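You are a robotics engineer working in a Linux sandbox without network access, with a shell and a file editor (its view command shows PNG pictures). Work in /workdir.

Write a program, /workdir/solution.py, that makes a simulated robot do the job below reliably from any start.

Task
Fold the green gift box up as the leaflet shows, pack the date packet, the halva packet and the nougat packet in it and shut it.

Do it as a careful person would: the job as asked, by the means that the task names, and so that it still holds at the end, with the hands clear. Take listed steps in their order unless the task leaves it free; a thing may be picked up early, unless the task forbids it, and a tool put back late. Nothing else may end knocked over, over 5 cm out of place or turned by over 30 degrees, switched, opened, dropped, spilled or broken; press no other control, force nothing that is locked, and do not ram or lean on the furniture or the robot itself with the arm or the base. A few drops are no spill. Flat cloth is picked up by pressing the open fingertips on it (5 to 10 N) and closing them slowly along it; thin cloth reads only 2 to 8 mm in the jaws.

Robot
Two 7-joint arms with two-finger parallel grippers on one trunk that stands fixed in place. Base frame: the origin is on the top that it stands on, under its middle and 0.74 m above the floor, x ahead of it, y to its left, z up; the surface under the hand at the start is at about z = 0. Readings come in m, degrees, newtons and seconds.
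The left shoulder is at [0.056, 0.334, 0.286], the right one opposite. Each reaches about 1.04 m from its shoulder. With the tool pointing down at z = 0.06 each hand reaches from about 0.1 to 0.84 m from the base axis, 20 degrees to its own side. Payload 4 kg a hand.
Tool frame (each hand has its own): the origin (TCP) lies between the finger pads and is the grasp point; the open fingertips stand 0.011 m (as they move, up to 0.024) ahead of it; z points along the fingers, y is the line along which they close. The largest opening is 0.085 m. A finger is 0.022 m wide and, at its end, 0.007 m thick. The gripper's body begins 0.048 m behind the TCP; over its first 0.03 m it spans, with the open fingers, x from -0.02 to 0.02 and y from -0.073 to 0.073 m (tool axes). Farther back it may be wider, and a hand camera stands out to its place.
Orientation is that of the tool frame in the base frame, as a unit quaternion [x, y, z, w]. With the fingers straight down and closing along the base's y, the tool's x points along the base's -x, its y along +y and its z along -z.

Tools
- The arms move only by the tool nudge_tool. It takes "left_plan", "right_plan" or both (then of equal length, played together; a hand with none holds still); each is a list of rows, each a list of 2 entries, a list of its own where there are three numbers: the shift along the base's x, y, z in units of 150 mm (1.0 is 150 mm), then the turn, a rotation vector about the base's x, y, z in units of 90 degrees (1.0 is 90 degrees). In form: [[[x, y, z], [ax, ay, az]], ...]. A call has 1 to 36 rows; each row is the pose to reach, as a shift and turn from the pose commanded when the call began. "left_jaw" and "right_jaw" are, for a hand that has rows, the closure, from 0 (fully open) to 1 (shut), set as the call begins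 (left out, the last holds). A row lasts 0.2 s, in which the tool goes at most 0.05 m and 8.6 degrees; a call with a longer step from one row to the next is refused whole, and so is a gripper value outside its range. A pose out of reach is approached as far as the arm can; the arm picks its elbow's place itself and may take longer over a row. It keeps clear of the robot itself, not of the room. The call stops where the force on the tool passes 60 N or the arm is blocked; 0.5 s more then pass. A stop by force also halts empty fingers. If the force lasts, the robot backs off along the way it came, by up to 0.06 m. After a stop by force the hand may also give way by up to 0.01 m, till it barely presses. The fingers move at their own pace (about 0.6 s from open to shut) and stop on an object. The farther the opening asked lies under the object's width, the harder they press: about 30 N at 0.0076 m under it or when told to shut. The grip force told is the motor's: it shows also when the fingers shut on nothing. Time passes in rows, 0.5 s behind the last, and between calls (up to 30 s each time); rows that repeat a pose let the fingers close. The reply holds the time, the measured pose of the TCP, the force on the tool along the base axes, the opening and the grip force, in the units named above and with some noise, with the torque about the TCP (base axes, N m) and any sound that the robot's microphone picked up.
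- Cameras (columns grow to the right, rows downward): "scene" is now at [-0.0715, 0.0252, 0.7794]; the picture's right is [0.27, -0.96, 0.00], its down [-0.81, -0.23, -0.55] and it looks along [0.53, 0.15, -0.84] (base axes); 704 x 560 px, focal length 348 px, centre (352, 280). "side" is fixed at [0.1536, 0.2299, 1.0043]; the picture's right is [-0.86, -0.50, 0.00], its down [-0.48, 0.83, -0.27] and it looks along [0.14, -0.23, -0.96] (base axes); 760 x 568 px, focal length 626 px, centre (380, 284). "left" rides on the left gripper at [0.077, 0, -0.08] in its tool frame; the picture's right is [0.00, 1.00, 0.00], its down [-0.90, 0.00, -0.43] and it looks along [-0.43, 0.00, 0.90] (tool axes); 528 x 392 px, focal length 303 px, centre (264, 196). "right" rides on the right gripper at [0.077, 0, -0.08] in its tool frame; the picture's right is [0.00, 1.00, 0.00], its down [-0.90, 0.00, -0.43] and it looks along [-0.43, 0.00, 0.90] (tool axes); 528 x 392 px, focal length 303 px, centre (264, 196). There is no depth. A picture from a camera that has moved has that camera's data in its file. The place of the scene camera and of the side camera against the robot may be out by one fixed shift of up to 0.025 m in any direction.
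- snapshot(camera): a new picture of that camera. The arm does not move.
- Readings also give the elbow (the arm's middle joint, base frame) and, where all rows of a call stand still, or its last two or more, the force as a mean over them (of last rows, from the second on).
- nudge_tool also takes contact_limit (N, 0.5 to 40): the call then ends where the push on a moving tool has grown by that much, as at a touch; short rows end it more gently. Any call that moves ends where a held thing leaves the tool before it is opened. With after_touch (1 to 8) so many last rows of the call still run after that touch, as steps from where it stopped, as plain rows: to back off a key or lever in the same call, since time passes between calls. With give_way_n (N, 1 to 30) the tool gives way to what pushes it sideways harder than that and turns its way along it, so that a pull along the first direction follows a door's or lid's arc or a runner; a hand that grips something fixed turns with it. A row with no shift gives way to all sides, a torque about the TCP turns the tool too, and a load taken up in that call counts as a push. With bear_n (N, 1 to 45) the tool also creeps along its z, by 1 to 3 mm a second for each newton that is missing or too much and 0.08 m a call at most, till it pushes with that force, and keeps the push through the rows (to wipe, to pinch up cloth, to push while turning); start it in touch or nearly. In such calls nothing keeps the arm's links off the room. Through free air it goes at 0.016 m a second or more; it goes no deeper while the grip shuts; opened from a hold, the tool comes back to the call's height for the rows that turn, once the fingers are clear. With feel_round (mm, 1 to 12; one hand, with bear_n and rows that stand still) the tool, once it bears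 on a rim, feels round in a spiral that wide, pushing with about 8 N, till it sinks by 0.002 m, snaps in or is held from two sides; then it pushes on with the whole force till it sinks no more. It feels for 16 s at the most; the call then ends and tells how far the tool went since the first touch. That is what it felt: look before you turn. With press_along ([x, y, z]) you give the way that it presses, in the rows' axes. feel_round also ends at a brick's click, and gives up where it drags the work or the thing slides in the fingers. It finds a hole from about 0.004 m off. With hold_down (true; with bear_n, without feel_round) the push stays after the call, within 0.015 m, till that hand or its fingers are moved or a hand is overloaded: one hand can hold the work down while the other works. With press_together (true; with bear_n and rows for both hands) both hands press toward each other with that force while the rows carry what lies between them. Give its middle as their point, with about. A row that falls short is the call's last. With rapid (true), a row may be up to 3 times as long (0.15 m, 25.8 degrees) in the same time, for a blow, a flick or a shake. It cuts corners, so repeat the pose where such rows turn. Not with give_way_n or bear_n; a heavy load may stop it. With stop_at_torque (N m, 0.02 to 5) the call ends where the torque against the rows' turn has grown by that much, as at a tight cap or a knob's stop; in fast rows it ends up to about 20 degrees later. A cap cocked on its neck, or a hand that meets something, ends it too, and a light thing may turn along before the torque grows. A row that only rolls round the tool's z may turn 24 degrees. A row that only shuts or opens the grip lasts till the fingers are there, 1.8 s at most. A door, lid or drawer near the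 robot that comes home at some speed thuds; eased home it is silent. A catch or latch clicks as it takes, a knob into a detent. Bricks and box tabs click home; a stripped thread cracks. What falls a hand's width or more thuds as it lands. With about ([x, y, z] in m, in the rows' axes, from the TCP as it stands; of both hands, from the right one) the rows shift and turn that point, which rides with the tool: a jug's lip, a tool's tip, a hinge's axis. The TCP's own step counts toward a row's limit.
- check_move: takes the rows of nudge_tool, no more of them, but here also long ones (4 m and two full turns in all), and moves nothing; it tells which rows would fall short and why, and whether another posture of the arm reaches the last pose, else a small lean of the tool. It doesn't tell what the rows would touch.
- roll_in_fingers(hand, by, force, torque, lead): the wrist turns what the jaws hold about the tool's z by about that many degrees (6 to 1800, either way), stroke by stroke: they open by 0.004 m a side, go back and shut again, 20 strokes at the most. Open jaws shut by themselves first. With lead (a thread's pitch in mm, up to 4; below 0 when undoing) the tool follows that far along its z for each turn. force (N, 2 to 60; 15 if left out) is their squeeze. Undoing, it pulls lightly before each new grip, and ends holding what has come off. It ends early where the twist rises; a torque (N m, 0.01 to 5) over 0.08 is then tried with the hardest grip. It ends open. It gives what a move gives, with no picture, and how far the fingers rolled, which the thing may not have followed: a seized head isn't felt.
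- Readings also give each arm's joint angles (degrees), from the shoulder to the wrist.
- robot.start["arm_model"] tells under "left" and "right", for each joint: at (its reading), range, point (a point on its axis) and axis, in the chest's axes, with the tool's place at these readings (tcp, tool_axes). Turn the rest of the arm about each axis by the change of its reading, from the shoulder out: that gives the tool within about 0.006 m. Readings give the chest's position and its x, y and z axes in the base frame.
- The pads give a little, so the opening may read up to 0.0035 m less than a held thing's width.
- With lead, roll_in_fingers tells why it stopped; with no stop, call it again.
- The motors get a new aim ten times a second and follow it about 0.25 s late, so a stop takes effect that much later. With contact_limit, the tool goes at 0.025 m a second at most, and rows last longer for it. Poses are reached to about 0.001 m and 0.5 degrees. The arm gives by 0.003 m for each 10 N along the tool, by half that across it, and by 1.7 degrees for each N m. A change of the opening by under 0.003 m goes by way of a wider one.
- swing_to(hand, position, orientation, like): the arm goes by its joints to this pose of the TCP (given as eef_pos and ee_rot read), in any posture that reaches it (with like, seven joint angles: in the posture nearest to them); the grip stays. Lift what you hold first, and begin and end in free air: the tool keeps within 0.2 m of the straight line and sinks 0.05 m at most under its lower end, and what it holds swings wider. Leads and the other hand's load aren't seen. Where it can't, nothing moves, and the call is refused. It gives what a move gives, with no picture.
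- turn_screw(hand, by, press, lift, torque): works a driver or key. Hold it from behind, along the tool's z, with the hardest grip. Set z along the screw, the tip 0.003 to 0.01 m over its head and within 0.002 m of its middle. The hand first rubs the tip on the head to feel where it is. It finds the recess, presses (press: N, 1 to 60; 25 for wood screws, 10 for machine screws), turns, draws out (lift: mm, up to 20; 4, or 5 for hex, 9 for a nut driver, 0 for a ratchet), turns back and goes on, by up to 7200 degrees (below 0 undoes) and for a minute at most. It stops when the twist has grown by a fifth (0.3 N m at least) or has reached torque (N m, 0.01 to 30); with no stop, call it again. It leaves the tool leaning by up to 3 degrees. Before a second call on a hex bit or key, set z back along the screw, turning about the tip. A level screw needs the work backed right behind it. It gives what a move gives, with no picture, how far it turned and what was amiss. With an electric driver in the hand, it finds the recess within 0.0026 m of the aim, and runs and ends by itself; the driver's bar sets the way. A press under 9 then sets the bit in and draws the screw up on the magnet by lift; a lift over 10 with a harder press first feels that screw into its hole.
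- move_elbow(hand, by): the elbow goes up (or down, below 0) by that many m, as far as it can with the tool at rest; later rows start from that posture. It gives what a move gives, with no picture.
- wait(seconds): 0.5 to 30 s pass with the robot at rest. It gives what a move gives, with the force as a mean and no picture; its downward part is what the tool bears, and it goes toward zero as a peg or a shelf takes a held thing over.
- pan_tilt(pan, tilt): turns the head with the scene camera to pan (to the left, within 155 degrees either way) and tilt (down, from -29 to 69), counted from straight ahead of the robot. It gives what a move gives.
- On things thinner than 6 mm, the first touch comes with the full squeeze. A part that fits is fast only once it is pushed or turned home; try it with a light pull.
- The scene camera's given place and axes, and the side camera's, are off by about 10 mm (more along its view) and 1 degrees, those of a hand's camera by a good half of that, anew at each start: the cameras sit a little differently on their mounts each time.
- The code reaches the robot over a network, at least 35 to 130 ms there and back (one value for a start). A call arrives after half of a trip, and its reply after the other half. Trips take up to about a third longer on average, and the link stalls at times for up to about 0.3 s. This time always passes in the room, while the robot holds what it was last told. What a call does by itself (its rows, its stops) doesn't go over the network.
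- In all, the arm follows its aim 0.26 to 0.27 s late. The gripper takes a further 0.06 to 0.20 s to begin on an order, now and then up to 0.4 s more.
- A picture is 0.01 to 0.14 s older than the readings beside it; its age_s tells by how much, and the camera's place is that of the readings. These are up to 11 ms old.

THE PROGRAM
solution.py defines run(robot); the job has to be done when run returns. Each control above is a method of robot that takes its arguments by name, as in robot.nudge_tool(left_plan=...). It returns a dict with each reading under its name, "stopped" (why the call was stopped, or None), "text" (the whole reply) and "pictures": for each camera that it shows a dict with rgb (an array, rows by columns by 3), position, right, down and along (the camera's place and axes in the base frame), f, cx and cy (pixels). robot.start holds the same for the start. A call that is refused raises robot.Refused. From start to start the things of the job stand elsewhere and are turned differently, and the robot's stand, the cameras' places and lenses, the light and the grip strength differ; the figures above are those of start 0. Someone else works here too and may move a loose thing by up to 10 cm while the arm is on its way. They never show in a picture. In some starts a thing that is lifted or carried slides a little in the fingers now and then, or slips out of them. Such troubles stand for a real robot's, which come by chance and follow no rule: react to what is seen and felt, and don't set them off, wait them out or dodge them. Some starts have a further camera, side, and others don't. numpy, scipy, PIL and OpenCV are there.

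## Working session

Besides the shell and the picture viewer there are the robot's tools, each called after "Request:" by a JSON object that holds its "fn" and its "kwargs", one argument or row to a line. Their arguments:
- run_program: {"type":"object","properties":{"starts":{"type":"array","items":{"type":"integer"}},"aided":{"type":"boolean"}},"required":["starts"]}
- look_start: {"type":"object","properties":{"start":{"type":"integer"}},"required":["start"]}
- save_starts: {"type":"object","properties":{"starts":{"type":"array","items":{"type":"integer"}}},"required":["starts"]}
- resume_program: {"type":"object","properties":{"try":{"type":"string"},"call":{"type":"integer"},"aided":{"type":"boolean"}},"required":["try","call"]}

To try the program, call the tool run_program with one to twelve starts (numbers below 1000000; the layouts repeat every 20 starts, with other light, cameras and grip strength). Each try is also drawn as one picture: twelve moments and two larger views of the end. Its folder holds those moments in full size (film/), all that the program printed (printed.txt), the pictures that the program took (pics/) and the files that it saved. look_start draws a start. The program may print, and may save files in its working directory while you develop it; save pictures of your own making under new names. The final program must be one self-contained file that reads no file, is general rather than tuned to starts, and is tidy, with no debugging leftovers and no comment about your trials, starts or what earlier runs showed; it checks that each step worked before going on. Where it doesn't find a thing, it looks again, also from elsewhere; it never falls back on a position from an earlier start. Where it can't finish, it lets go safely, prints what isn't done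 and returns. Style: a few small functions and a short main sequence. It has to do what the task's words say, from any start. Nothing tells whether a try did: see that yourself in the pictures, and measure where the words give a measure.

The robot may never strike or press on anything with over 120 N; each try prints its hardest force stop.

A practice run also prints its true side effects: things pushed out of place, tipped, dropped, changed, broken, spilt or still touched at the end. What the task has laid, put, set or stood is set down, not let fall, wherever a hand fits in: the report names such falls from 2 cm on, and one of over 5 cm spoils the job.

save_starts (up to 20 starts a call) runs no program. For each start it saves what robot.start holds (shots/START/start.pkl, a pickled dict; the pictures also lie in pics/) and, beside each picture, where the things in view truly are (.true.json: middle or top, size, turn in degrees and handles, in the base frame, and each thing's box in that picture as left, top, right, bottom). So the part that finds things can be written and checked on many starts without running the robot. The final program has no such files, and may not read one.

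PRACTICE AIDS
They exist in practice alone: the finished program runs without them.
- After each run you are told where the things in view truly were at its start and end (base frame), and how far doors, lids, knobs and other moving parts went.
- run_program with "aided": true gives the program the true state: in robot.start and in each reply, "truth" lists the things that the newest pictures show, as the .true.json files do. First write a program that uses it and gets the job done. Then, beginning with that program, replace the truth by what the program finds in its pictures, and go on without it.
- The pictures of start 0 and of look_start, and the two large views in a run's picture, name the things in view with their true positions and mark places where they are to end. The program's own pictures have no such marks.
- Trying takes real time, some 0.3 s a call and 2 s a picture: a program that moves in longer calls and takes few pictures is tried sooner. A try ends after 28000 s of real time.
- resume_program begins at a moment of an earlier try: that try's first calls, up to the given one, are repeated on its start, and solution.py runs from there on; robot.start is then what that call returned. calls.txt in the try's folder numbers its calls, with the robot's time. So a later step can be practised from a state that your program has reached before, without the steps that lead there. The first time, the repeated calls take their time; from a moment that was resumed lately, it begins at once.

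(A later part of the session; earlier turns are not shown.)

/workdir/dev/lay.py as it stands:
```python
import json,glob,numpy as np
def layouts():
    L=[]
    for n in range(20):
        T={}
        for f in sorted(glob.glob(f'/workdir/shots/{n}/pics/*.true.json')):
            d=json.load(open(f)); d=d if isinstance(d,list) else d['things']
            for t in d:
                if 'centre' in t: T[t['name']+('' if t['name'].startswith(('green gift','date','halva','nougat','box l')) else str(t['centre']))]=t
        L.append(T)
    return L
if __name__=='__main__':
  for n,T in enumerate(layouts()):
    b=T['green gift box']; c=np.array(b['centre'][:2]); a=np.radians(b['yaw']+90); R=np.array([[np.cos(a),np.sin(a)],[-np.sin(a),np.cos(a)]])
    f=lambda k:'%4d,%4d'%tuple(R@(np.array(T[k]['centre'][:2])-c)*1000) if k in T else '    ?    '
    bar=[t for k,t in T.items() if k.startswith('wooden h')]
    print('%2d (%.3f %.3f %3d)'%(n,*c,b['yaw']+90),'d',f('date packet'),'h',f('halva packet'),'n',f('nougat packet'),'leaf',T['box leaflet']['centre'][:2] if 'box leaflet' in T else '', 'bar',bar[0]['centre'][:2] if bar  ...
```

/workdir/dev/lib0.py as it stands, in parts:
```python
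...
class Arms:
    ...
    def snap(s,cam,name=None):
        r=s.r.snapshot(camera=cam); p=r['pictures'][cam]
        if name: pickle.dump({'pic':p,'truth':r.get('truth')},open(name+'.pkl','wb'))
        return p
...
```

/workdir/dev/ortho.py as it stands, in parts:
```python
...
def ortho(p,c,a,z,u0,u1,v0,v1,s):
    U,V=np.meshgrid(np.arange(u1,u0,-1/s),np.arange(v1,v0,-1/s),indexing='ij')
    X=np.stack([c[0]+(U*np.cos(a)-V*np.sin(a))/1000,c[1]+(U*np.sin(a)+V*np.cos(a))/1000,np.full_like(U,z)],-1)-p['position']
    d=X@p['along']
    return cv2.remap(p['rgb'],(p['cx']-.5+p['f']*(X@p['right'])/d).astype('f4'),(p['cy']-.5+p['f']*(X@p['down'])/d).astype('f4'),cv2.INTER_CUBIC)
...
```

Request:
{"fn": "run_program", "kwargs": {
  "starts": [2,3,6,12],
  "aided": true
}}

```text
start 2: the program ran to its end; ended at 2 s after 2 calls; force stops 0; side effects: none; picture: runs/035_start2/film.png
truly, at the start (base frame, m): green gift box middle [0.288, 0.086, 0.002], turned -91.0 degrees; date packet middle [0.547, 0.312, 0.011], turned 156.0 degrees; green gift box inside top [0.292, 0.086, 0.003], turned -91.0 degrees; halva packet middle [0.446, -0.104, 0.01], turned -162.0 degrees; nougat packet middle [0.091, -0.141, 0.01], turned 163.0 degrees; green gift box right lid wing middle [0.462, -0.025, 0.002], turned to 0.0 degrees (shut 90.0, open 0.0); green gift box right back ear middle [0.373, -0.037, 0.002], turned to 0.0 degrees (shut 90.0, open 0.0); brass thumb nut middle [0.495, -0.205, 0.007], turned 0.0 degrees; tea glass middle [0.42, -0.28, 0.038], turned 0.0 degrees; wooden handle bar middle [0.335, -0.2, 0.007], turned 0.0 degrees; tea glass middle [0.5, -0.285, 0.038], turned 0.0 degrees; green gift box right inner wall middle [0.285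, -0.106, 0.002], turned to 0.0 degrees (shut 90.0, open 0.0); green gift box right wall top middle [0.285, -0.074, 0.002], turned to 0.0 degrees (shut 90.0, open 0.0); green gift box right outer wall middle [0.286, -0.042, 0.002], turned to -0.0 degrees (shut 90.0, open 0.0); green gift box lid middle [0.463, 0.083, 0.002], turned to -0.0 degrees (shut 90.0, open 0.0); green gift box back wall middle [0.376, 0.084, 0.002], turned to -0.0 degrees (shut 90.0, open 0.0)
truly, at the end (base frame, m): green gift box middle [0.288, 0.086, 0.002], turned -91.0 degrees; date packet middle [0.547, 0.312, 0.011], turned 156.0 degrees; green gift box inside top [0.292, 0.086, 0.003], turned -91.0 degrees; halva packet middle [0.446, -0.104, 0.01], turned -162.0 degrees; nougat packet middle [0.091, -0.141, 0.01], turned 163.0 degrees; green gift box right outer wall middle [0.286, -0.042, 0.002], turned to -0.0 degrees (shut 90.0, open 0.0); green gift box right wall top middle [0.285, -0.074, 0.002], turned to 0.0 degrees (shut 90.0, open 0.0); green gift box right back ear middle [0.373, -0.037, 0.002], turned to 0.0 degrees (shut 90.0, open 0.0); green gift box right front ear middle [0.199, -0.034, 0.002], turned to -0.0 degrees (shut 90.0, open 0.0); green gift box right inner wall middle [0.285, -0.106, 0.002], turned to 0.0 degrees (shut 90.0, open 0.0); green gift box back wall middle [0.376, 0.084, 0.002], turned to -0.0 degrees (shut 90.0, open 0.0); green gift box front wall middle [0.2, 0.087, 0.002], turned to 0.0 degrees (shut 90.0, open 0.0); green gift box right lid wing middle [0.462, -0.025, 0.002], turned to 0.0 degrees (shut 90.0, open 0.0); green gift box lid middle [0.463, 0.083, 0.002], turned to -0.0 degrees (shut 90.0, open 0.0); wooden handle bar middle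 [0.335, -0.2, 0.007], turned 0.0 degrees; green gift box left back ear middle [0.377, 0.206, 0.002], turned to 0.0 degrees (shut 90.0, open 0.0)
truly, parts that move: green gift box right lid wing turns from 90 (shut) to 0 (open) degrees: 0 at the start, 0 to 0 on the way, 0 at the end; green gift box right back ear turns from 90 (shut) to 0 (open) degrees: 0 at the start, 0 to 0 on the way, 0 at the end; green gift box right inner wall turns from 90 (shut) to 0 (open) degrees: 0 at the start, 0 to 0 on the way, 0 at the end; green gift box right wall top turns from 90 (shut) to 0 (open) degrees: 0 at the start, 0 to 0 on the way, 0 at the end; green gift box right outer wall turns from 90 (shut) to 0 (open) degrees: -0 at the start, -0 to -0 on the way, -0 at the end; green gift box lid turns from 90 (shut) to 0 (open) degrees: -0 at the start, -0 to -0 on the way, -0 at the end; green gift box back wall turns from 90 (shut) to 0 (open) degrees: -0 at the start, -0 to -0 on the way, -0 at the end; green gift box right front ear turns from 90 (shut) to 0 (open) degrees: -0 at the start, -0 to -0 on the way, -0 at the end
OFF left 251 ['left hand out of reach, approached as far as the arm can: row 6 (row 6: the arm would meet the other arm; short by 0.003 m and 1.0 degrees)', "left joints allow a turn about the tool's z of: [360.0, 0.0]", "right joints allow a turn about the tool's z of: [0.0, -120.0]"]

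start 3: the program ran to its end; ended at 3 s after 2 calls; force stops 0; side effects: none; picture: runs/035_start3/film.png
truly, at the start (base frame, m): green gift box middle [0.285, 0.133, 0.002], turned -82.0 degrees; date packet middle [0.495, 0.336, 0.011], turned 30.0 degrees; green gift box inside top [0.289, 0.134, 0.003], turned -82.0 degrees; halva packet middle [0.447, -0.074, 0.01], turned -169.0 degrees; nougat packet middle [0.128, -0.094, 0.01], turned 32.0 degrees; green gift box right back ear middle [0.387, 0.025, 0.002], turned to 0.0 degrees (shut 90.0, open 0.0); green gift box right lid wing middle [0.474, 0.049, 0.002], turned to 0.0 degrees (shut 90.0, open 0.0); brass thumb nut middle [0.495, -0.205, 0.007], turned 0.0 degrees; green gift box right inner wall middle [0.311, -0.057, 0.002], turned to 0.0 degrees (shut 90.0, open 0.0); green gift box right wall top middle [0.307, -0.025, 0.002], turned to 0.0 degrees (shut 90.0, open 0.0); tea glass middle [0.42, -0.28, 0.038], turned 0.0 degrees; wooden handle bar middle [0.335, -0.2, 0.007], turned 0.0 degrees; green gift box right outer wall middle [0.302, 0.007, 0.002], turned to -0.0 degrees (shut 90.0, open 0.0); green gift box left lid wing middle [0.445, 0.264, 0.002], turned to 0.0 degrees (shut 90.0, open 0.0); tea glass middle [0.5, -0.285, 0.038], turned 0.0 degrees; box leaflet middle [0.7, 0.107, 0.143], turned -91.0 degrees
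truly, at the end (base frame, m): green gift box middle [0.285, 0.133, 0.002], turned -82.0 degrees; date packet middle [0.495, 0.336, 0.011], turned 30.0 degrees; green gift box inside top [0.289, 0.134, 0.003], turned -82.0 degrees; halva packet middle [0.447, -0.074, 0.01], turned -169.0 degrees; nougat packet middle [0.128, -0.094, 0.01], turned 32.0 degrees; green gift box right outer wall middle [0.302, 0.007, 0.002], turned to -0.0 degrees (shut 90.0, open 0.0); green gift box right wall top middle [0.307, -0.025, 0.002], turned to 0.0 degrees (shut 90.0, open 0.0); green gift box right front ear middle [0.216, 0.002, 0.002], turned to -0.0 degrees (shut 90.0, open 0.0); green gift box right inner wall middle [0.311, -0.057, 0.002], turned to 0.0 degrees (shut 90.0, open 0.0); green gift box right back ear middle [0.387, 0.025, 0.002], turned to 0.0 degrees (shut 90.0, open 0.0); green gift box front wall middle [0.198, 0.121, 0.002], turned to 0.0 degrees (shut 90.0, open 0.0); green gift box back wall middle [0.373, 0.145, 0.002], turned to -0.0 degrees (shut 90.0, open 0.0); green gift box right lid wing middle [0.474, 0.049, 0.002], turned to 0.0 degrees (shut 90.0, open 0.0); green gift box left back ear middle [0.355, 0.265, 0.002], turned to 0.0 degrees (shut 90.0, open 0.0); green gift box left lid wing middle [0.445, 0.264, 0.002], turned to 0.0 degrees (shut 90.0, open 0.0); green gift box lid middle [0.458, 0.156, 0.002], turned to -0.0 degrees (shut 90.0, open 0.0)
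truly, parts that move: green gift box right back ear turns from 90 (shut) to 0 (open) degrees: 0 at the start, 0 to 0 on the way, 0 at the end; green gift box right lid wing turns from 90 (shut) to 0 (open) degrees: 0 at the start, 0 to 0 on the way, 0 at the end; green gift box right inner wall turns from 90 (shut) to 0 (open) degrees: 0 at the start, 0 to 0 on the way, 0 at the end; green gift box right wall top turns from 90 (shut) to 0 (open) degrees: 0 at the start, 0 to 0 on the way, 0 at the end; green gift box right outer wall turns from 90 (shut) to 0 (open) degrees: -0 at the start, -0 to -0 on the way, -0 at the end; green gift box left lid wing turns from 90 (shut) to 0 (open) degrees: 0 at the start, 0 to 0 on the way, 0 at the end; green gift box right front ear turns from 90 (shut) to 0 (open) degrees: -0 at the start, -0 to -0 on the way, -0 at the end; green gift box front wall turns from 90 (shut) to 0 (open) degrees: 0 at the start, 0 to 0 on the way, 0 at the end
OFF left 260 ['left hand out of reach, approached as far as the arm can: row 7 (row 7: the arm would meet the other arm; short by 0.015 m and 5.0 degrees)', "left joints allow a turn about the tool's z of: [360.0, 0.0]", "right joints allow a turn about the tool's z of: [140.0, -110.0]"]

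start 6: the program ran to its end; ended at 87 s after 14 calls; force stops 0; side effects: gift box is still touched; picture: runs/035_start6/film.png
truly, at the start (base frame, m): green gift box middle [0.326, 0.113, 0.002], turned -88.0 degrees; date packet middle [0.452, 0.323, 0.011], turned 161.0 degrees; green gift box inside top [0.33, 0.113, 0.003], turned -88.0 degrees; halva packet middle [0.545, -0.107, 0.01], turned 88.0 degrees; nougat packet middle [0.109, 0.021, 0.01], turned -61.0 degrees; green gift box right inner wall middle [0.332, -0.078, 0.002], turned to 0.0 degrees (shut 90.0, open 0.0); green gift box right wall top middle [0.331, -0.047, 0.002], turned to 0.0 degrees (shut 90.0, open 0.0); green gift box right outer wall middle [0.33, -0.014, 0.002], turned to -0.0 degrees (shut 90.0, open 0.0); green gift box right back ear middle [0.417, -0.005, 0.002], turned to 0.0 degrees (shut 90.0, open 0.0); green gift box left inner wall middle [0.32, 0.305, 0.002], turned to 0.0 degrees (shut 90.0, open 0.0); green gift box left wall top middle [0.321, 0.273, 0.002], turned to 0.0 degrees (shut 90.0, open 0.0); wooden handle bar middle [0.335, -0.2, 0.007], turned 0.0 degrees; green gift box left back ear middle [0.409, 0.237, 0.002], turned to 0.0 degrees (shut 90.0, open 0.0); green gift box right front ear middle [0.243, -0.011, 0.002], turned to -0.0 degrees (shut 90.0, open 0.0); green gift box left outer wall middle [0.322, 0.241, 0.002], turned to -0.0 degrees (shut 90.0, open 0.0); tea glass middle [0.42, -0.28, 0.038], turned 0.0 degrees
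truly, at the end (base frame, m): green gift box middle [0.329, 0.112, 0.002], turned -88.0 degrees; date packet middle [0.452, 0.323, 0.011], turned 161.0 degrees; green gift box inside top [0.333, 0.112, 0.003], turned -88.0 degrees; halva packet middle [0.545, -0.107, 0.01], turned 88.0 degrees; nougat packet middle [0.109, 0.021, 0.01], turned -61.0 degrees; green gift box front wall middle [0.271, 0.11, 0.03], turned to 92.6 degrees (shut 90.0, open 0.0); green gift box back wall middle [0.417, 0.116, 0.002], turned to 0.1 degrees (shut 90.0, open 0.0); green gift box left front ear middle [0.253, 0.227, 0.03], turned to -32.2 degrees (shut 90.0, open 0.0); green gift box right front ear middle [0.262, -0.007, 0.03], turned to -32.2 degrees (shut 90.0, open 0.0); green gift box left outer wall middle [0.324, 0.24, 0.002], turned to 0.1 degrees (shut 90.0, open 0.0); green gift box right outer wall middle [0.334, -0.015, 0.002], turned to 0.0 degrees (shut 90.0, open 0.0); green gift box left back ear middle [0.411, 0.236, 0.002], turned to 0.0 degrees (shut 90.0, open 0.0); green gift box right back ear middle [0.42, -0.005, 0.002], turned to 0.0 degrees (shut 90.0, open 0.0); green gift box lid middle [0.503, 0.119, 0.002], turned to -0.1 degrees (shut 90.0, open 0.0); green gift box left wall top middle [0.323, 0.272, 0.002], turned to -0.0 degrees (shut 90.0, open 0.0); green gift box right wall top middle [0.335, -0.047, 0.002], turned to -0.0 degrees (shut 90.0, open 0.0)
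truly, parts that move: green gift box right inner wall turns from 90 (shut) to 0 (open) degrees: 0 at the start, 0 to 0 on the way, 0 at the end; green gift box right wall top turns from 90 (shut) to 0 (open) degrees: 0 at the start, 0 to 0 on the way, -0 at the end; green gift box right outer wall turns from 90 (shut) to 0 (open) degrees: -0 at the start, -0 to -0 on the way, 0 at the end; green gift box right back ear turns from 90 (shut) to 0 (open) degrees: 0 at the start, 0 to 0 on the way, 0 at the end; green gift box left inner wall turns from 90 (shut) to 0 (open) degrees: 0 at the start, 0 to 0 on the way, 0 at the end; green gift box left wall top turns from 90 (shut) to 0 (open) degrees: 0 at the start, 0 to 0 on the way, -0 at the end; green gift box left back ear turns from 90 (shut) to 0 (open) degrees: 0 at the start, 0 to 0 on the way, 0 at the end; green gift box right front ear turns from 90 (shut) to 0 (open) degrees: -0 at the start, -58.3 to -0 on the way, -32.2 at the end
17 over 149 c161 | fw=146 lfe=-24 rfe=-24 | box [62 -1  2] 0 t0 r(32.6,2.0,10.5) F(-7.4,-2.1,15.6)
28 held | fw=152 lfe=-48 rfe=-48 | box [62 -1  2] 0 t0 r(34.8,1.7,7.1) F(-4.4,-1.3,10.5)
32 front | fw=90 lfe=-24 rfe=-24 | box [ 3 -1  2] 0 t0
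34 again | fw=150 lfe=-39 rfe=-39 | box [ 3 -1  2] 0 t0
65 held | fw=155 lfe=-58 rfe=-58 | box [ 3 -1  2] 0 t0 r(-23.6,0.4,4.7) F(-4.5,-1.4,7.2)
67 rest | fw=93 lfe=-32 rfe=-32 | box [ 3 -1  2] 0 t0
87 later |  | box [ 3 -1  2] 0 t0
92.6

start 12: the program ran to its end; ended at 88 s after 14 calls; force stops 0; side effects: gift box is still touched; picture: runs/035_start12/film.png
truly, at the start (base frame, m): green gift box middle [0.315, 0.125, 0.002], turned -89.0 degrees; date packet middle [0.535, 0.292, 0.011], turned -35.0 degrees; green gift box inside top [0.319, 0.125, 0.003], turned -89.0 degrees; halva packet middle [0.517, -0.131, 0.01], turned -180.0 degrees; nougat packet middle [0.112, -0.018, 0.01], turned 16.0 degrees; green gift box left back ear middle [0.4, 0.247, 0.002], turned to 0.0 degrees (shut 90.0, open 0.0); green gift box left lid wing middle [0.489, 0.236, 0.002], turned to 0.0 degrees (shut 90.0, open 0.0); green gift box left inner wall middle [0.313, 0.317, 0.002], turned to 0.0 degrees (shut 90.0, open 0.0); green gift box left wall top middle [0.313, 0.285, 0.002], turned to 0.0 degrees (shut 90.0, open 0.0); green gift box left outer wall middle [0.314, 0.253, 0.002], turned to -0.0 degrees (shut 90.0, open 0.0); green gift box right inner wall middle [0.318, -0.066, 0.002], turned to 0.0 degrees (shut 90.0, open 0.0); green gift box right wall top middle [0.317, -0.035, 0.002], turned to 0.0 degrees (shut 90.0, open 0.0); green gift box back wall middle [0.403, 0.126, 0.002], turned to -0.0 degrees (shut 90.0, open 0.0); green gift box lid middle [0.49, 0.128, 0.002], turned to -0.0 degrees (shut 90.0, open 0.0); green gift box right back ear middle [0.404, 0.005, 0.002], turned to 0.0 degrees (shut 90.0, open 0.0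); green gift box right outer wall middle [0.317, -0.002, 0.002], turned to -0.0 degrees (shut 90.0, open 0.0)
truly, at the end (base frame, m): green gift box middle [0.319, 0.125, 0.002], turned -89.0 degrees; date packet middle [0.535, 0.292, 0.011], turned -35.0 degrees; green gift box inside top [0.323, 0.125, 0.003], turned -89.0 degrees; halva packet middle [0.517, -0.131, 0.01], turned -180.0 degrees; nougat packet middle [0.112, -0.018, 0.01], turned 16.0 degrees; green gift box front wall middle [0.26, 0.124, 0.03], turned to 91.3 degrees (shut 90.0, open 0.0); green gift box back wall middle [0.407, 0.126, 0.002], turned to 0.1 degrees (shut 90.0, open 0.0); green gift box right front ear middle [0.25, 0.005, 0.029], turned to -27.8 degrees (shut 90.0, open 0.0); green gift box left front ear middle [0.246, 0.242, 0.029], turned to -27.8 degrees (shut 90.0, open 0.0); green gift box right outer wall middle [0.321, -0.003, 0.002], turned to 0.0 degrees (shut 90.0, open 0.0); green gift box left outer wall middle [0.316, 0.252, 0.002], turned to 0.1 degrees (shut 90.0, open 0.0); green gift box right back ear middle [0.407, 0.005, 0.002], turned to 0.0 degrees (shut 90.0, open 0.0); green gift box left back ear middle [0.403, 0.247, 0.002], turned to 0.0 degrees (shut 90.0, open 0.0); green gift box lid middle [0.493, 0.127, 0.002], turned to -0.1 degrees (shut 90.0, open 0.0); green gift box right wall top middle [0.321, -0.035, 0.002], turned to -0.0 degrees (shut 90.0, open 0.0); green gift box left wall top middle [0.316, 0.284, 0.002], turned to -0.0 degrees (shut 90.0, open 0.0)
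truly, parts that move: green gift box left back ear turns from 90 (shut) to 0 (open) degrees: 0 at the start, 0 to 0 on the way, 0 at the end; green gift box left lid wing turns from 90 (shut) to 0 (open) degrees: 0 at the start, 0 to 0 on the way, 0 at the end; green gift box left inner wall turns from 90 (shut) to 0 (open) degrees: 0 at the start, 0 to 0 on the way, 0 at the end; green gift box left wall top turns from 90 (shut) to 0 (open) degrees: 0 at the start, 0 to 0 on the way, -0 at the end; green gift box left outer wall turns from 90 (shut) to 0 (open) degrees: -0 at the start, -0 to 0.3 on the way, 0.1 at the end; green gift box right inner wall turns from 90 (shut) to 0 (open) degrees: 0 at the start, 0 to 0 on the way, 0 at the end; green gift box right wall top turns from 90 (shut) to 0 (open) degrees: 0 at the start, 0 to 0 on the way, -0 at the end; green gift box back wall turns from 90 (shut) to 0 (open) degrees: -0 at the start, -0 to 0.1 on the way, 0.1 at the end
18 over 149 c160 | fw=146 lfe=-24 rfe=-24 | box [62  0  2] 0 t0 r(33.9,1.3,11.0) F(-5.8,-2.3,16.2)
29 held | fw=152 lfe=-47 rfe=-47 | box [62  0  2] 0 t0 r(36.4,1.2,7.5) F(-3.3,-1.0,11.0)
33 front | fw=90 lfe=-24 rfe=-24 | box [3 0 2] 0 t0
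35 again | fw=149 lfe=-36 rfe=-36 | box [3 0 2] 0 t0
66 held | fw=153 lfe=-51 rfe=-51 | box [3 0 2] 0 t0 r(-24.8,1.0,5.2) F(-3.0,-1.3,8.8)
68 rest | fw=91 lfe=-28 rfe=-28 | box [3 0 2] 0 t0
88 later |  | box [4 0 2] 0 t0
91.3
```

```bash
cd /workdir; python3 - <<'E'
import pickle,numpy as np,cv2
ims=[]
for n in (1,4,9,10,14,17):
    s=pickle.load(open(f'shots/{n}/start.pkl','rb')); p=s['pictures']['scene']; im=p['rgb'].copy(); cv2.putText(im,str(n),(5,25),0,1,(255,0,0),2); ims.append(im)
    print(n,list(s['pictures']),p['f'],np.round(p['position'],3),s['head pan, tilt'],s['left_eef_pos'],s['right_eef_pos'],s['left_ee_rot'],s['right_ee_rot'],im.shape)
cv2.imwrite('v/scenes.png',np.vstack([np.hstack(ims[:3]),np.hstack(ims[3:])])[...,::-1])
E
```

```text
1 ['scene', 'right', 'left', 'side'] 339.0 [-0.09   0.008  0.763] [6.6, 68.8] [0.5494, 0.3886, 0.2377] [0.4505, -0.0926, 0.2567] [0.0, 1.0, 0.0, 0.0] [0.0, 1.0, 0.0, 0.0] (560, 704, 3)
4 ['scene', 'right', 'left', 'side'] 321.2 [-0.085  0.002  0.766] [1.4, 66.2] [0.3994, 0.2282, 0.3005] [0.4473, -0.1071, 0.2954] [0.0, 1.0, 0.0, 0.0] [0.0, 1.0, 0.0, 0.0] (560, 704, 3)
9 ['scene', 'right', 'left', 'side'] 278.2 [-0.083  0.029  0.771] [20.6, 62.4] [0.4351, 0.4517, 0.2715] [0.3758, 0.0143, 0.2361] [0.0, 1.0, 0.0, 0.0] [0.0, 1.0, 0.0, 0.0] (560, 704, 3)
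10 ['scene', 'right', 'left', 'side'] 289.6 [-0.08   0.026  0.772] [17.7, 61.6] [0.4311, 0.4659, 0.3346] [0.3743, 0.037, 0.3204] [0.0, 1.0, 0.0, 0.0] [0.0, 1.0, 0.0, 0.0] (560, 704, 3)
14 ['scene', 'right', 'left', 'side'] 343.2 [-0.082  0.031  0.772] [21.5, 61.8] [0.4049, 0.5066, 0.3005] [0.3727, 0.0524, 0.3096] [0.0, 1.0, 0.0, 0.0] [0.0, 1.0, 0.001, 0.0] (560, 704, 3)
17 ['scene', 'right', 'left', 'side'] 271.3 [-0.082  0.031  0.772] [21.4, 61.6] [0.4563, 0.5983, 0.2588] [0.3751, 0.0302, 0.3114] [0.0, 1.0, 0.0, 0.0] [0.0, 1.0, 0.001, 0.0] (560, 704, 3)
```

View /workdir/v/scenes.png

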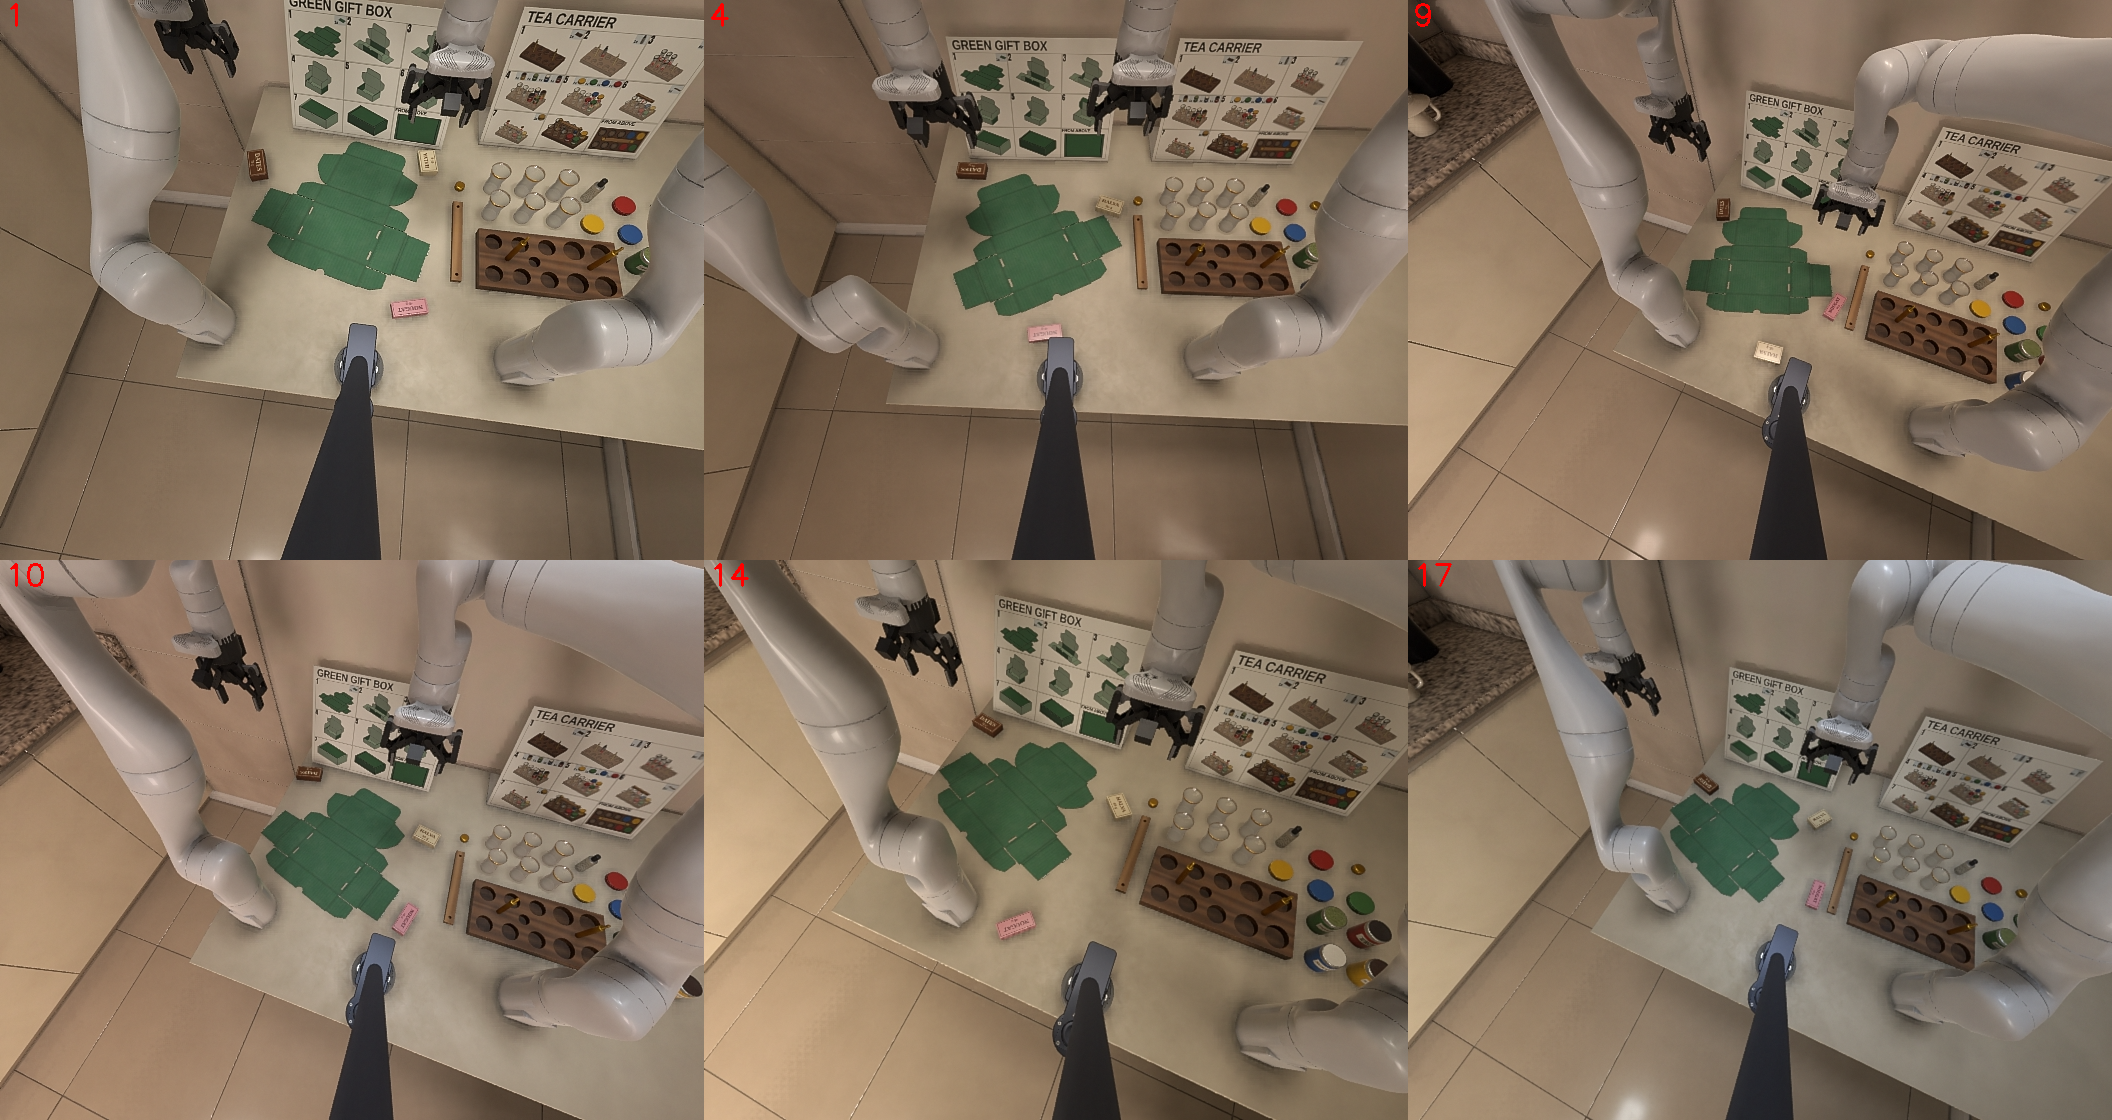

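```bash
cd /workdir; python3 - <<'E'
import sys; sys.path.insert(0,'dev')
import pickle,numpy as np,cv2
from lay import layouts
for n,T in enumerate(layouts()):
    f=lambda k:'%4d %4d %4d'%(*(np.array(T[k]['centre'][:2])*1000),T[k]['yaw']%180)
    print(n,'d',f('date packet'),'| h',f('halva packet'),'| n',f('nougat packet'))
print(layouts()[0]['date packet'],layouts()[0]['halva packet'])
ims=[]
for n in (0,4,9,14):
    s=pickle.load(open(f'shots/{n}/start.pkl','rb')); p=s['pictures'].get('side')
    def pr(X): X=np.array(X)-p['position']; d=X@p['along']; return int(p['cx']+p['f']*X@p['right']/d),int(p['cy']+p['f']*X@p['down']/d)
    c=pr([.04,.03,0]); im=cv2.copyMakeBorder(p['rgb'],200,200,200,200,0)
    for z in (0,.1,.2,.3): q=pr([0,0,z]); cv2.circle(im,(q[0]+200,q[1]+200),2,(255,0,0),-1)
    for X in ([.05,0,0],[.1,0,0],[0,.05,0]): q=pr(X); cv2.circle(im,(q[0]+200,q[1]+200),2,(0,255,0),-1)
    ims.append(cv2.resize(im[c[1]+80:c[1]+320,c[0]+80:c[0]+320],None,fx=2,fy=2,interpolation=cv2.INTER_CUBIC))
cv2.imwrite('v/mast.png',np.hstack(ims)[...,::-1])
E
```

```text
0 d  484  315    0 | h  550  -92  155 | n  166 -127   11
1 d  493  333   19 | h  557 -116   10 | n  146  -96  105
2 d  547  312  156 | h  446 -104   18 | n   91 -141  163
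3 d  495  336   30 | h  447  -74   11 | n  128  -94   32
4 d  583  280   89 | h  471 -124   71 | n  104   39   99
5 d  571  318  102 | h  543 -116  134 | n  171  -59   75
6 d  452  323  161 | h  545 -107   88 | n  109   21  119
7 d  532  375   76 | h  560  -41   49 | n   99  102  176
8 d  560  331   52 | h  492 -132   17 | n  304 -137   34
9 d  494  411   22 | h   83   83   96 | n  276  -46  166
10 d  534  384  102 | h  413  -46   76 | n  153  -43  163
11 d  450  331   89 | h  443 -114   66 | n   71 -116   41
12 d  535  292  145 | h  517 -131    0 | n  112  -18   16
13 d  519  420   10 | h  555   23   14 | n   90   62   14
14 d  579  530   75 | h  445   74   38 | n   64  185  134
15 d  567  296   99 | h  463  -99  120 | n  149 -113   10
16 d  477  322  157 | h  465 -127  126 | n  137  -78   40
17 d  450  430   69 | h  461   16  144 | n  211  -45  178
18 d  489  378    0 | h  485  -10  175 | n  450  -85  168
19 d  524  320   23 | h  538 -119  129 | n   98 -124  121
{'name': 'date packet', 'centre': [0.484, 0.315, 0.011], 'size': [0.085, 0.045, 0.022], 'yaw': 0.0, 'tilt': 0, 'foot_top_z': [0.0, 0.022], 'box': [140, 372, 205, 425]} {'name': 'halva packet', 'centre': [0.55, -0.092, 0.01], 'size': [0.07, 0.045, 0.02], 'yaw': -25.0, 'tilt': 0, 'foot_top_z': [0.0, 0.02], 'box': [256, 148, 301, 196]}
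```

View /workdir/v/mast.png

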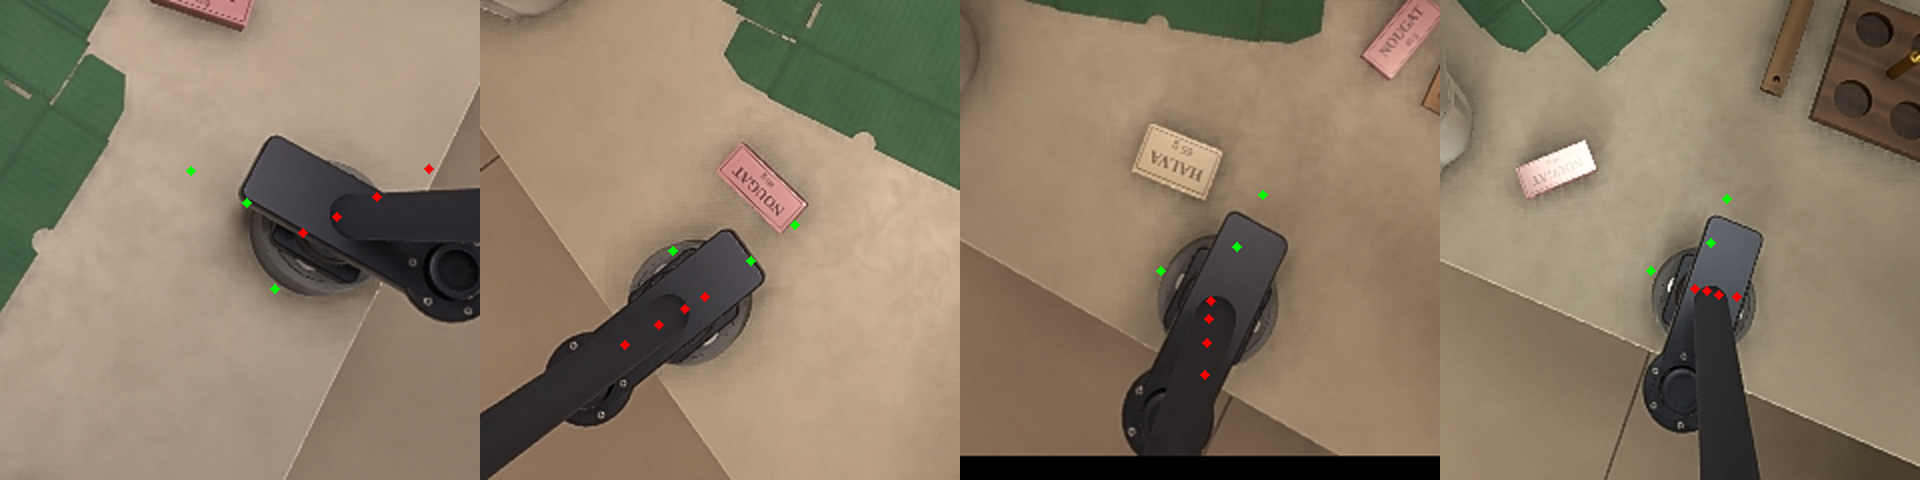

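```bash
mkdir -p /workdir/src; cd /workdir/src; cat > a_geometry.py <<'E'
"""Fold the green gift box, pack the three packets in it and shut it.

Lengths are in mm, angles in degrees and poses are 4 x 4 matrices. The box frame has its origin under
the middle of the box's floor, x toward the lid, y to the left and z up.
"""
import itertools
import re
from typing import NamedTuple

import cv2
import numpy as np
from scipy import ndimage
from scipy.optimize import least_squares
from scipy.spatial.transform import Rotation


class Trouble(Exception):
    """A step did not work."""


# ---------------------------------------------------------------- geometry

def sin(angle):
    return np.sin(np.radians(angle))


def cos(angle):
    return np.cos(np.radians(angle))


def shift(x=0, y=0, z=0):
    pose = np.eye(4)
    pose[:3, 3] = x, y, z
    return pose


def spin(x=0, y=0, z=0):
    pose = np.eye(4)
    pose[:3, :3] = Rotation.from_rotvec(np.radians([x, y, z])).as_matrix()
    return pose


def frame(x, y, yaw):
    return shift(x, y) @ spin(z=yaw)


def place_of(pose):
    return np.array([pose[0, 3], pose[1, 3], np.degrees(np.arctan2(pose[1, 0], pose[0, 0]))])


def apply(pose, points):
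    return np.asarray(points, float) @ pose[:3, :3].T + pose[:3, 3]


def difference(start, end):
    """The shift and the rotation vector that take one pose to another."""
    return end[:3, 3] - start[:3, 3], np.degrees(Rotation.from_matrix(end[:3, :3] @ start[:3, :3].T).as_rotvec())


def between(start, end, part):
    way, turn = difference(start, end)
    return shift(*(start[:3, 3] + part * way)) @ spin(*(part * turn)) @ shift(*-start[:3, 3]) @ start


MIRROR = np.diag([1.0, -1.0, 1.0, 1.0])
SIGN = {'left': 1, 'right': -1}
OTHER = {'left': 'right', 'right': 'left'}


# ---------------------------------------------------------------- the things

def symmetric(half):
    return half + [(x, -y) for x, y in reversed(half)]


def box_panels():
    """Each panel of the blank: its parent, a point on its crease, the crease's axis and its outline."""
    panels = {
        'floor': (None, (0, 0), (0, 0), symmetric([(-59, 98), (59, 98)])),
        'front': ('floor', (-59, 0), (0, 1), symmetric([(-116.5, 95), (-59, 95)])),
        'back': ('floor', (59, 0), (0, -1), symmetric([(59, 95), (117, 95)])),
        'lid': ('back', (117, 0), (0, -1), symmetric([(117, 87), (231.5, 87)])),
        'flap': ('lid', (231.5, 0), (0, -1), symmetric([(231.5, 82), (262, 82), (276.6, 76), (282.5, 62)]))}
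    ear = [(114.5, 95), (112, 125), (98, 149), (66, 149), (62, 145), (62, 95)]
    for side, sign in SIGN.items():
        for name, parent, crease, outline in (
                ('front ear', 'front', 95, [(-x, y) for x, y in ear]),
                ('back ear', 'back', 95, ear),
                ('outer', 'floor', 98, [(-60, 98), (-60, 156), (60, 156), (60, 98)]),
                ('top', f'{side} outer', 156, [(-56, 156), (-56, 163), (56, 163), (56, 156)]),
                ('inner', f'{side} top', 163, [(-56, 163), (-53, 218.5), (53, 218.5), (56, 163)]),
                ('wing', 'lid', 87, [(120, 87), (123, 100), (135, 115), (167, 135), (207, 135), (223, 87)])):
            panels[f'{side} {name}'] = (parent, (0, sign * crease), (sign, 0), [(x, sign * y) for x, y in outline])
    return panels


PANELS = box_panels()


def panel_poses(folds):
    """Each panel's pose in the box frame, with the creases at the angles in folds."""
    poses = {None: np.eye(4)}
    for name, (parent, point, axis, _) in PANELS.items():
        turn = spin(*np.multiply(axis, folds.get(name, 0)))
        poses[name] = poses[parent] @ shift(*point, 1.5) @ turn @ shift(-point[0], -point[1], -1.5)
    del poses[None]
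    return poses


def along_outline(corners, spacing):
    """Points along a polygon's sides, clear of its corners, and the direction of the side at each."""
    points, directions = [], []
    for a, b in zip(corners, np.roll(corners, -1, axis=0)):
        count = max(1, int(np.linalg.norm(b - a) / spacing))
        points += [a + (b - a) * (k + 0.5) / count for k in range(count)]
        directions += [(b - a) / np.linalg.norm(b - a)] * count
    return np.array(points), np.array(directions)
E
cat > b_vision.py <<'E'


# ---------------------------------------------------------------- seeing

CELL = 4
TABLE = np.stack(np.meshgrid(np.arange(-80, 800, CELL), np.arange(-520, 800, CELL), indexing='ij'), -1)


class View:
    """A picture and where it was taken from."""

    def __init__(self, picture, camera, mount):
        self.camera = camera
        self.rgb = cv2.GaussianBlur(picture['rgb'].astype(np.float32), (0, 0), 0.6)
        self.focus, self.centre = picture['f'], np.array([picture['cx'], picture['cy']]) - 0.5
        self.nominal = np.eye(4)
        self.nominal[:3] = np.c_[picture['right'], picture['down'], picture['along'], np.multiply(picture['position'], 1000)]
        self.remount(mount)

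    def remount(self, mount):
        self.pose = self.nominal @ shift(*mount[:3]) @ spin(*mount[3:])

    def project(self, points):
        local = apply(np.linalg.inv(self.pose), points)
        return self.centre + self.focus * local[..., :2] / np.maximum(local[..., 2:], 1)

    def sample(self, pixels):
        return cv2.remap(self.rgb, pixels.astype(np.float32), None, cv2.INTER_LINEAR)

    def from_above(self, grid, height):
        return self.sample(self.project(np.dstack([grid, np.full(grid.shape[:2], height)])))


def greenness(rgb):
    """1 for the box's green, -1 for anything else and 0 where it is too dark to tell."""
    red, green, blue = np.moveaxis(rgb, -1, 0)
    is_green = (green - red > 0.1 * (green + red) + 3) & (green > 1.08 * blue)
    return np.where(is_green, 1, np.where(green > 55, -1, 0)).astype(np.float32)


def faces_seen(view, box, folds):
    """The corners, in the box frame, of that face of each panel which is turned to the camera."""
    eye = apply(np.linalg.inv(box), view.pose[:3, 3])
    faces = {}
    for name, pose in panel_poses(folds).items():
        height = 3 * (apply(np.linalg.inv(pose), eye)[2] > 0)
        faces[name] = apply(pose, [(x, y, height) for x, y in PANELS[name][3]])
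    return faces


def silhouette(view, box, folds):
    mask = np.zeros(view.rgb.shape[:2], np.uint8)
    for corners in faces_seen(view, box, folds).values():
        cv2.fillPoly(mask, [np.round(view.project(apply(box, corners)) * 16).astype(np.int32)], 1, shift=4)
    return mask


def search_box(view, box, folds, turns):
    """The pose, among the given turns and all shifts, at which the box covers the picture's green best."""
    pixels = view.project(np.dstack([TABLE, np.full(TABLE.shape[:2], 3)])).astype(np.float32)
    green = greenness(view.sample(pixels))
    around = np.stack(np.meshgrid(*[np.arange(-320, 321, CELL)] * 2, indexing='ij'), -1)
    middle = (len(around) // 2,) * 2
    best = -np.inf
    for turn in turns:
        turned = box @ spin(z=turn)
        shape = np.zeros(around.shape[:2], np.uint8)
        for corners in faces_seen(view, turned, folds).values():
            eye, corners = view.pose[:3, 3], apply(turned, corners)
            shadow = eye + (corners - eye) * (eye[2] - 3) / (eye[2] - corners[:, 2:]) - box[:3, 3]
            cv2.fillPoly(shape, [np.round(shadow[:, 1::-1] / CELL + middle).astype(np.int32)], 1)
        pattern = 2.0 * shape - cv2.dilate(shape, np.ones((11, 11)))
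        score = cv2.filter2D(green, -1, pattern, borderType=cv2.BORDER_CONSTANT)
        if score.max() > best:
            best = score.max()
            found = frame(*TABLE[np.unravel_index(score.argmax(), score.shape)], place_of(turned)[2])
    return found


def box_edges(view, box, folds, reach):
    """Points on the box's firm outline, the pixels at which the picture shows them, and the outline's normals."""
    loose = ('ear', 'lid', 'wing', 'flap') if 'back' in folds else ('front ear',) if folds else ()
    sides = [along_outline(corners, 4) for name, corners in faces_seen(view, box, folds).items() if not name.endswith(loose)]
    points, directions = (np.vstack(part) for part in zip(*sides))
    pixels = view.project(apply(box, points))
    normals = (view.project(apply(box, points + directions)) - pixels) @ [[0, 1], [-1, 0]]
    normals /= np.linalg.norm(normals, axis=1, keepdims=True)
    steps = np.arange(-reach, reach + 0.1, 0.5)
    lines = (pixels[:, None] + normals[:, None] * steps[:, None]).astype(np.float32)
    covered = cv2.remap(silhouette(view, box, folds), lines, None, cv2.INTER_NEAREST)
    flip = covered[:, -1] == 1
    normals[flip], lines[flip], covered[flip] = -normals[flip], lines[flip, ::-1], covered[flip, ::-1]
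    colours = view.sample(lines)
    good = (covered == (steps < 0))[:, abs(steps) > 1.6].all(axis=1)
    good &= (greenness(colours[:, 0]) > 0) & (greenness(colours[:, -1]) < 0)
    level = (colours[..., 1] - colours[..., 0])[good]
    level = (level - level[:, -1:]) / np.maximum(level[:, :1] - level[:, -1:], 1)
    offsets = np.clip(3 * level - 1, 0, 1).sum(axis=1) * 0.5 - reach - 0.25
    return points[good], pixels[good] + normals[good] * offsets[:, None], normals[good]


def fit_box(views, guesses, folds, mounts=()):
    """The box's pose from its outline in the views. Also corrects the mounts of the cameras that are given."""
    values = np.concatenate([place_of(guesses[-1]), *(mounts[camera] for camera in mounts)])
    doubt = np.concatenate([[1e4] * 3, *([15] * 3 + [1] * 3 if camera == 'scene' else [5] * 3 + [0.6] * 3 for camera in mounts)])

    def misfit(values, edges):
        for camera, mount in zip(mounts, values[3:].reshape(-1, 6)):
            mounts[camera] = mount
            for view in views:
                if view.camera == camera:
                    view.remount(mount)
        gaps = [((view.project(apply(frame(*values[:3]), points)) - pixels) * normals).sum(axis=1)
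                for view, (points, pixels, normals) in zip(views, edges)]
        return np.concatenate(gaps + [values / doubt])

    for reach, slack in ((9, 3), (6, 1), (4, 0.4), (4, 0.4)):
        edges = [box_edges(view, guess, folds, reach) for view, guess in zip(views, guesses)]
        values = least_squares(misfit, values, args=(edges,), loss='cauchy', f_scale=slack, x_scale='jac').x
        gaps = misfit(values, edges)
        guesses = [frame(*values[:3])] * len(views)
    if np.sum(abs(gaps) < 1) < 25:
        raise Trouble('the outline of the box is not in sight')
    return guesses[0]
E
cat > t_fit.py <<'E'
import sys,pickle,time; sys.path.insert(0,'../dev')
exec(open('a_geometry.py').read()+open('b_vision.py').read())
from lay import layouts
np.set_printoptions(precision=1,suppress=True,linewidth=170)
res={}
for n,T in enumerate(layouts()):
    s=pickle.load(open(f'../shots/{n}/start.pkl','rb')); b=T['green gift box']; true=np.array([b['centre'][0]*1000,b['centre'][1]*1000,b['yaw']+90])
    out=''
    for cam in ('scene','side'):
        if cam not in s['pictures']: continue
        t=time.time(); v=View(s['pictures'][cam],'scene',np.zeros(6)); g=search_box(v,frame(300,100,0),{},range(-180,180,4)); t1=time.time()-t
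        m={'scene':np.zeros(6)}; B=fit_box([v],[g],{},m); p,px,nm=box_edges(v,B,{},4); r=((px-v.project(apply(B,p)))*nm).sum(1)
        out+=' %s %s %s n%d rms %.2f m%.2f (%.1f %.1fs)'%(cam,place_of(g)-true,place_of(B)-true,len(r),np.median(abs(r))*1.48,r.mean(),t1,time.time()-t)
        if cam=='side':
            for q,e in zip(p,r): res.setdefault((round(q[0]),round(abs(q[1]))),[]).append(e*np.linalg.norm(v.pose[:3,3]-B[:3,3])/v.focus)
    print(n,out)
im=np.full((520,900,3),255,np.uint8)
for (x,y),e in res.items():
    m=np.median(e); cv2.circle(im,(int(260+2*x),int(490-2*y)),3,(0,0,255) if m>0.5 else (255,0,0) if m<-.5 else (0,160,0),-1)
    if (x+y)%5==0: cv2.putText(im,'%.1f'%m,(int(263+2*x),int(487-2*y)),0,.35,(0,0,0))
cv2.imwrite('../v/res.png',im)
E
python3 t_fit.py
```

```text
0  scene [ 20. -11.  -1.] [15.   1.  -0.2] n363 rms 0.17 m-0.02 (1.8 1.9s) side [-4. -3. -1.] [1.8 3.7 0.1] n375 rms 0.22 m-0.00 (1.6 1.7s)
1  scene [ 9.  0. -1.] [ 2.2  4.  -0.8] n366 rms 0.18 m-0.01 (1.9 2.1s) side [ 1. 12. -1.] [5.6 2.3 0.6] n363 rms 0.21 m-0.02 (1.9 2.0s)
2  scene [60. 18. -3.] [14.4 -9.6 -1.4] n358 rms 0.22 m-0.05 (1.7 1.8s) side [12. -2.  1.] [10.3 -1.   0.9] n365 rms 0.18 m-0.02 (1.6 1.8s)
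3  scene [ 7. 11.  0.] [ 6.1 14.4 -0.2] n368 rms 0.17 m-0.03 (2.0 2.2s) side [-9. 11.  0.] [ 1.5  7.8 -0.4] n367 rms 0.19 m-0.02 (1.9 2.0s)
4  scene [ 6. -5. -2.] [-4.9 -2.7 -0.5] n363 rms 0.18 m-0.03 (1.9 2.1s) side [2. 3. 2.] [ 0.9  3.7 -0. ] n355 rms 0.21 m-0.00 (1.9 2.1s)
5  scene [-10. -19.  -1.] [12.2  0.4 -0.4] n368 rms 0.21 m-0.04 (1.9 2.1s) side [ 2. -7. -1.] [ 6.1 -1.8 -0.4] n358 rms 0.21 m-0.03 (2.0 2.1s)
6  scene [14. -5. -2.] [ 9.2  1.6 -0.5] n367 rms 0.18 m-0.03 (1.9 2.1s) side [ 2. -1. -2.] [ 7.7 -1.4 -0.3] n371 rms 0.19 m0.01 (1.8 1.9s)
7  scene [25. -6. -0.] [18.4  2.5  0.2] n361 rms 0.21 m-0.06 (1.6 1.7s) side [13. -6. -0.] [ 8.6 -5.  -0.1] n364 rms 0.21 m-0.02 (1.8 1.9s)
8  scene [10. -4.  1.] [  6.  -12.7  -0.6] n364 rms 0.17 m-0.01 (1.9 2.1s) side [-6.  0.  1.] [-6.1 -1.  -0.4] n375 rms 0.21 m-0.00 (1.8 2.0s)
9  scene [  9. -18.  -2.] [12.5  0.2 -0.2] n346 rms 0.18 m-0.03 (1.8 1.9s) side [ 9. -2.  2.] [6.  4.3 1. ] n350 rms 0.19 m-0.01 (2.1 2.3s)
10  scene [-18. -14.   0.] [-0.3  1.9 -0.3] n362 rms 0.19 m-0.04 (1.9 2.1s) side [-6.  2.  0.] [-5. -9. -0.] n343 rms 0.22 m-0.02 (2.0 2.1s)
11  scene [ 16. -28.   1.] [ 15.  -23.9  -0.1] n371 rms 0.21 m-0.04 (1.8 1.9s) side [4. 8. 1.] [ 1.6 -2.9 -0.1] n378 rms 0.23 m-0.02 (1.9 2.1s)
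12  scene [ 1. -5. -1.] [ 6.8 -9.7 -0.7] n348 rms 0.20 m-0.03 (2.0 2.2s) side [-3. -5. -1.] [ 5.6 -3.3  0.3] n383 rms 0.25 m-0.00 (1.7 1.9s)
13  scene [20. 16. -1.] [15.5  9.6  0.3] n359 rms 0.20 m-0.05 (1.9 2.0s) side [ 8.  0. -1.] [ 9.8 -4.8  0.3] n313 rms 0.20 m-0.02 (2.0 2.1s)
14  scene [ 7. -6. -2.] [18.6 -2.5 -1.7] n358 rms 0.19 m-0.04 (1.7 1.9s) side [-1. -2. -2.] [ 3.6  2.4 -0.3] n367 rms 0.20 m-0.03 (1.7 1.8s)
15  scene [ 14. -15.  -3.] [  7.3 -10.5  -1.6] n347 rms 0.15 m0.00 (1.9 2.1s) side [ -6. -19.   1.] [ -5.4 -10.7  -0.4] n375 rms 0.24 m-0.01 (1.8 1.9s)
16  scene [23. -9.  1.] [16.9 -2.2  0.3] n369 rms 0.20 m-0.05 (1.5 1.6s) side [ 3. -1.  1.] [ 3.7 -4.   0.3] n364 rms 0.23 m-0.05 (1.5 1.6s)
17  scene [-10.  14.   0.] [ 1.4 -0.2 -1.3] n364 rms 0.23 m-0.08 (1.7 1.8s) side [10.  6.  0.] [2.6 3.9 0.4] n380 rms 0.22 m0.01 (1.8 1.9s)
18  scene [26. -3.  0.] [ 9.5 -6.2 -0.2] n347 rms 0.15 m-0.01 (1.6 1.7s) side [-14.  45.   0.] [-17.8  46.3  -1.4] n85 rms 0.85 m0.01 (1.6 1.7s)
19  scene [-21.  -8.  -1.] [ 3.8 -4.5  0.5] n360 rms 0.20 m-0.04 (1.7 1.9s) side [ 7. -4. -1.] [ 7.7 -7.1 -0.6] n364 rms 0.18 m-0.03 (1.6 1.7s)
```

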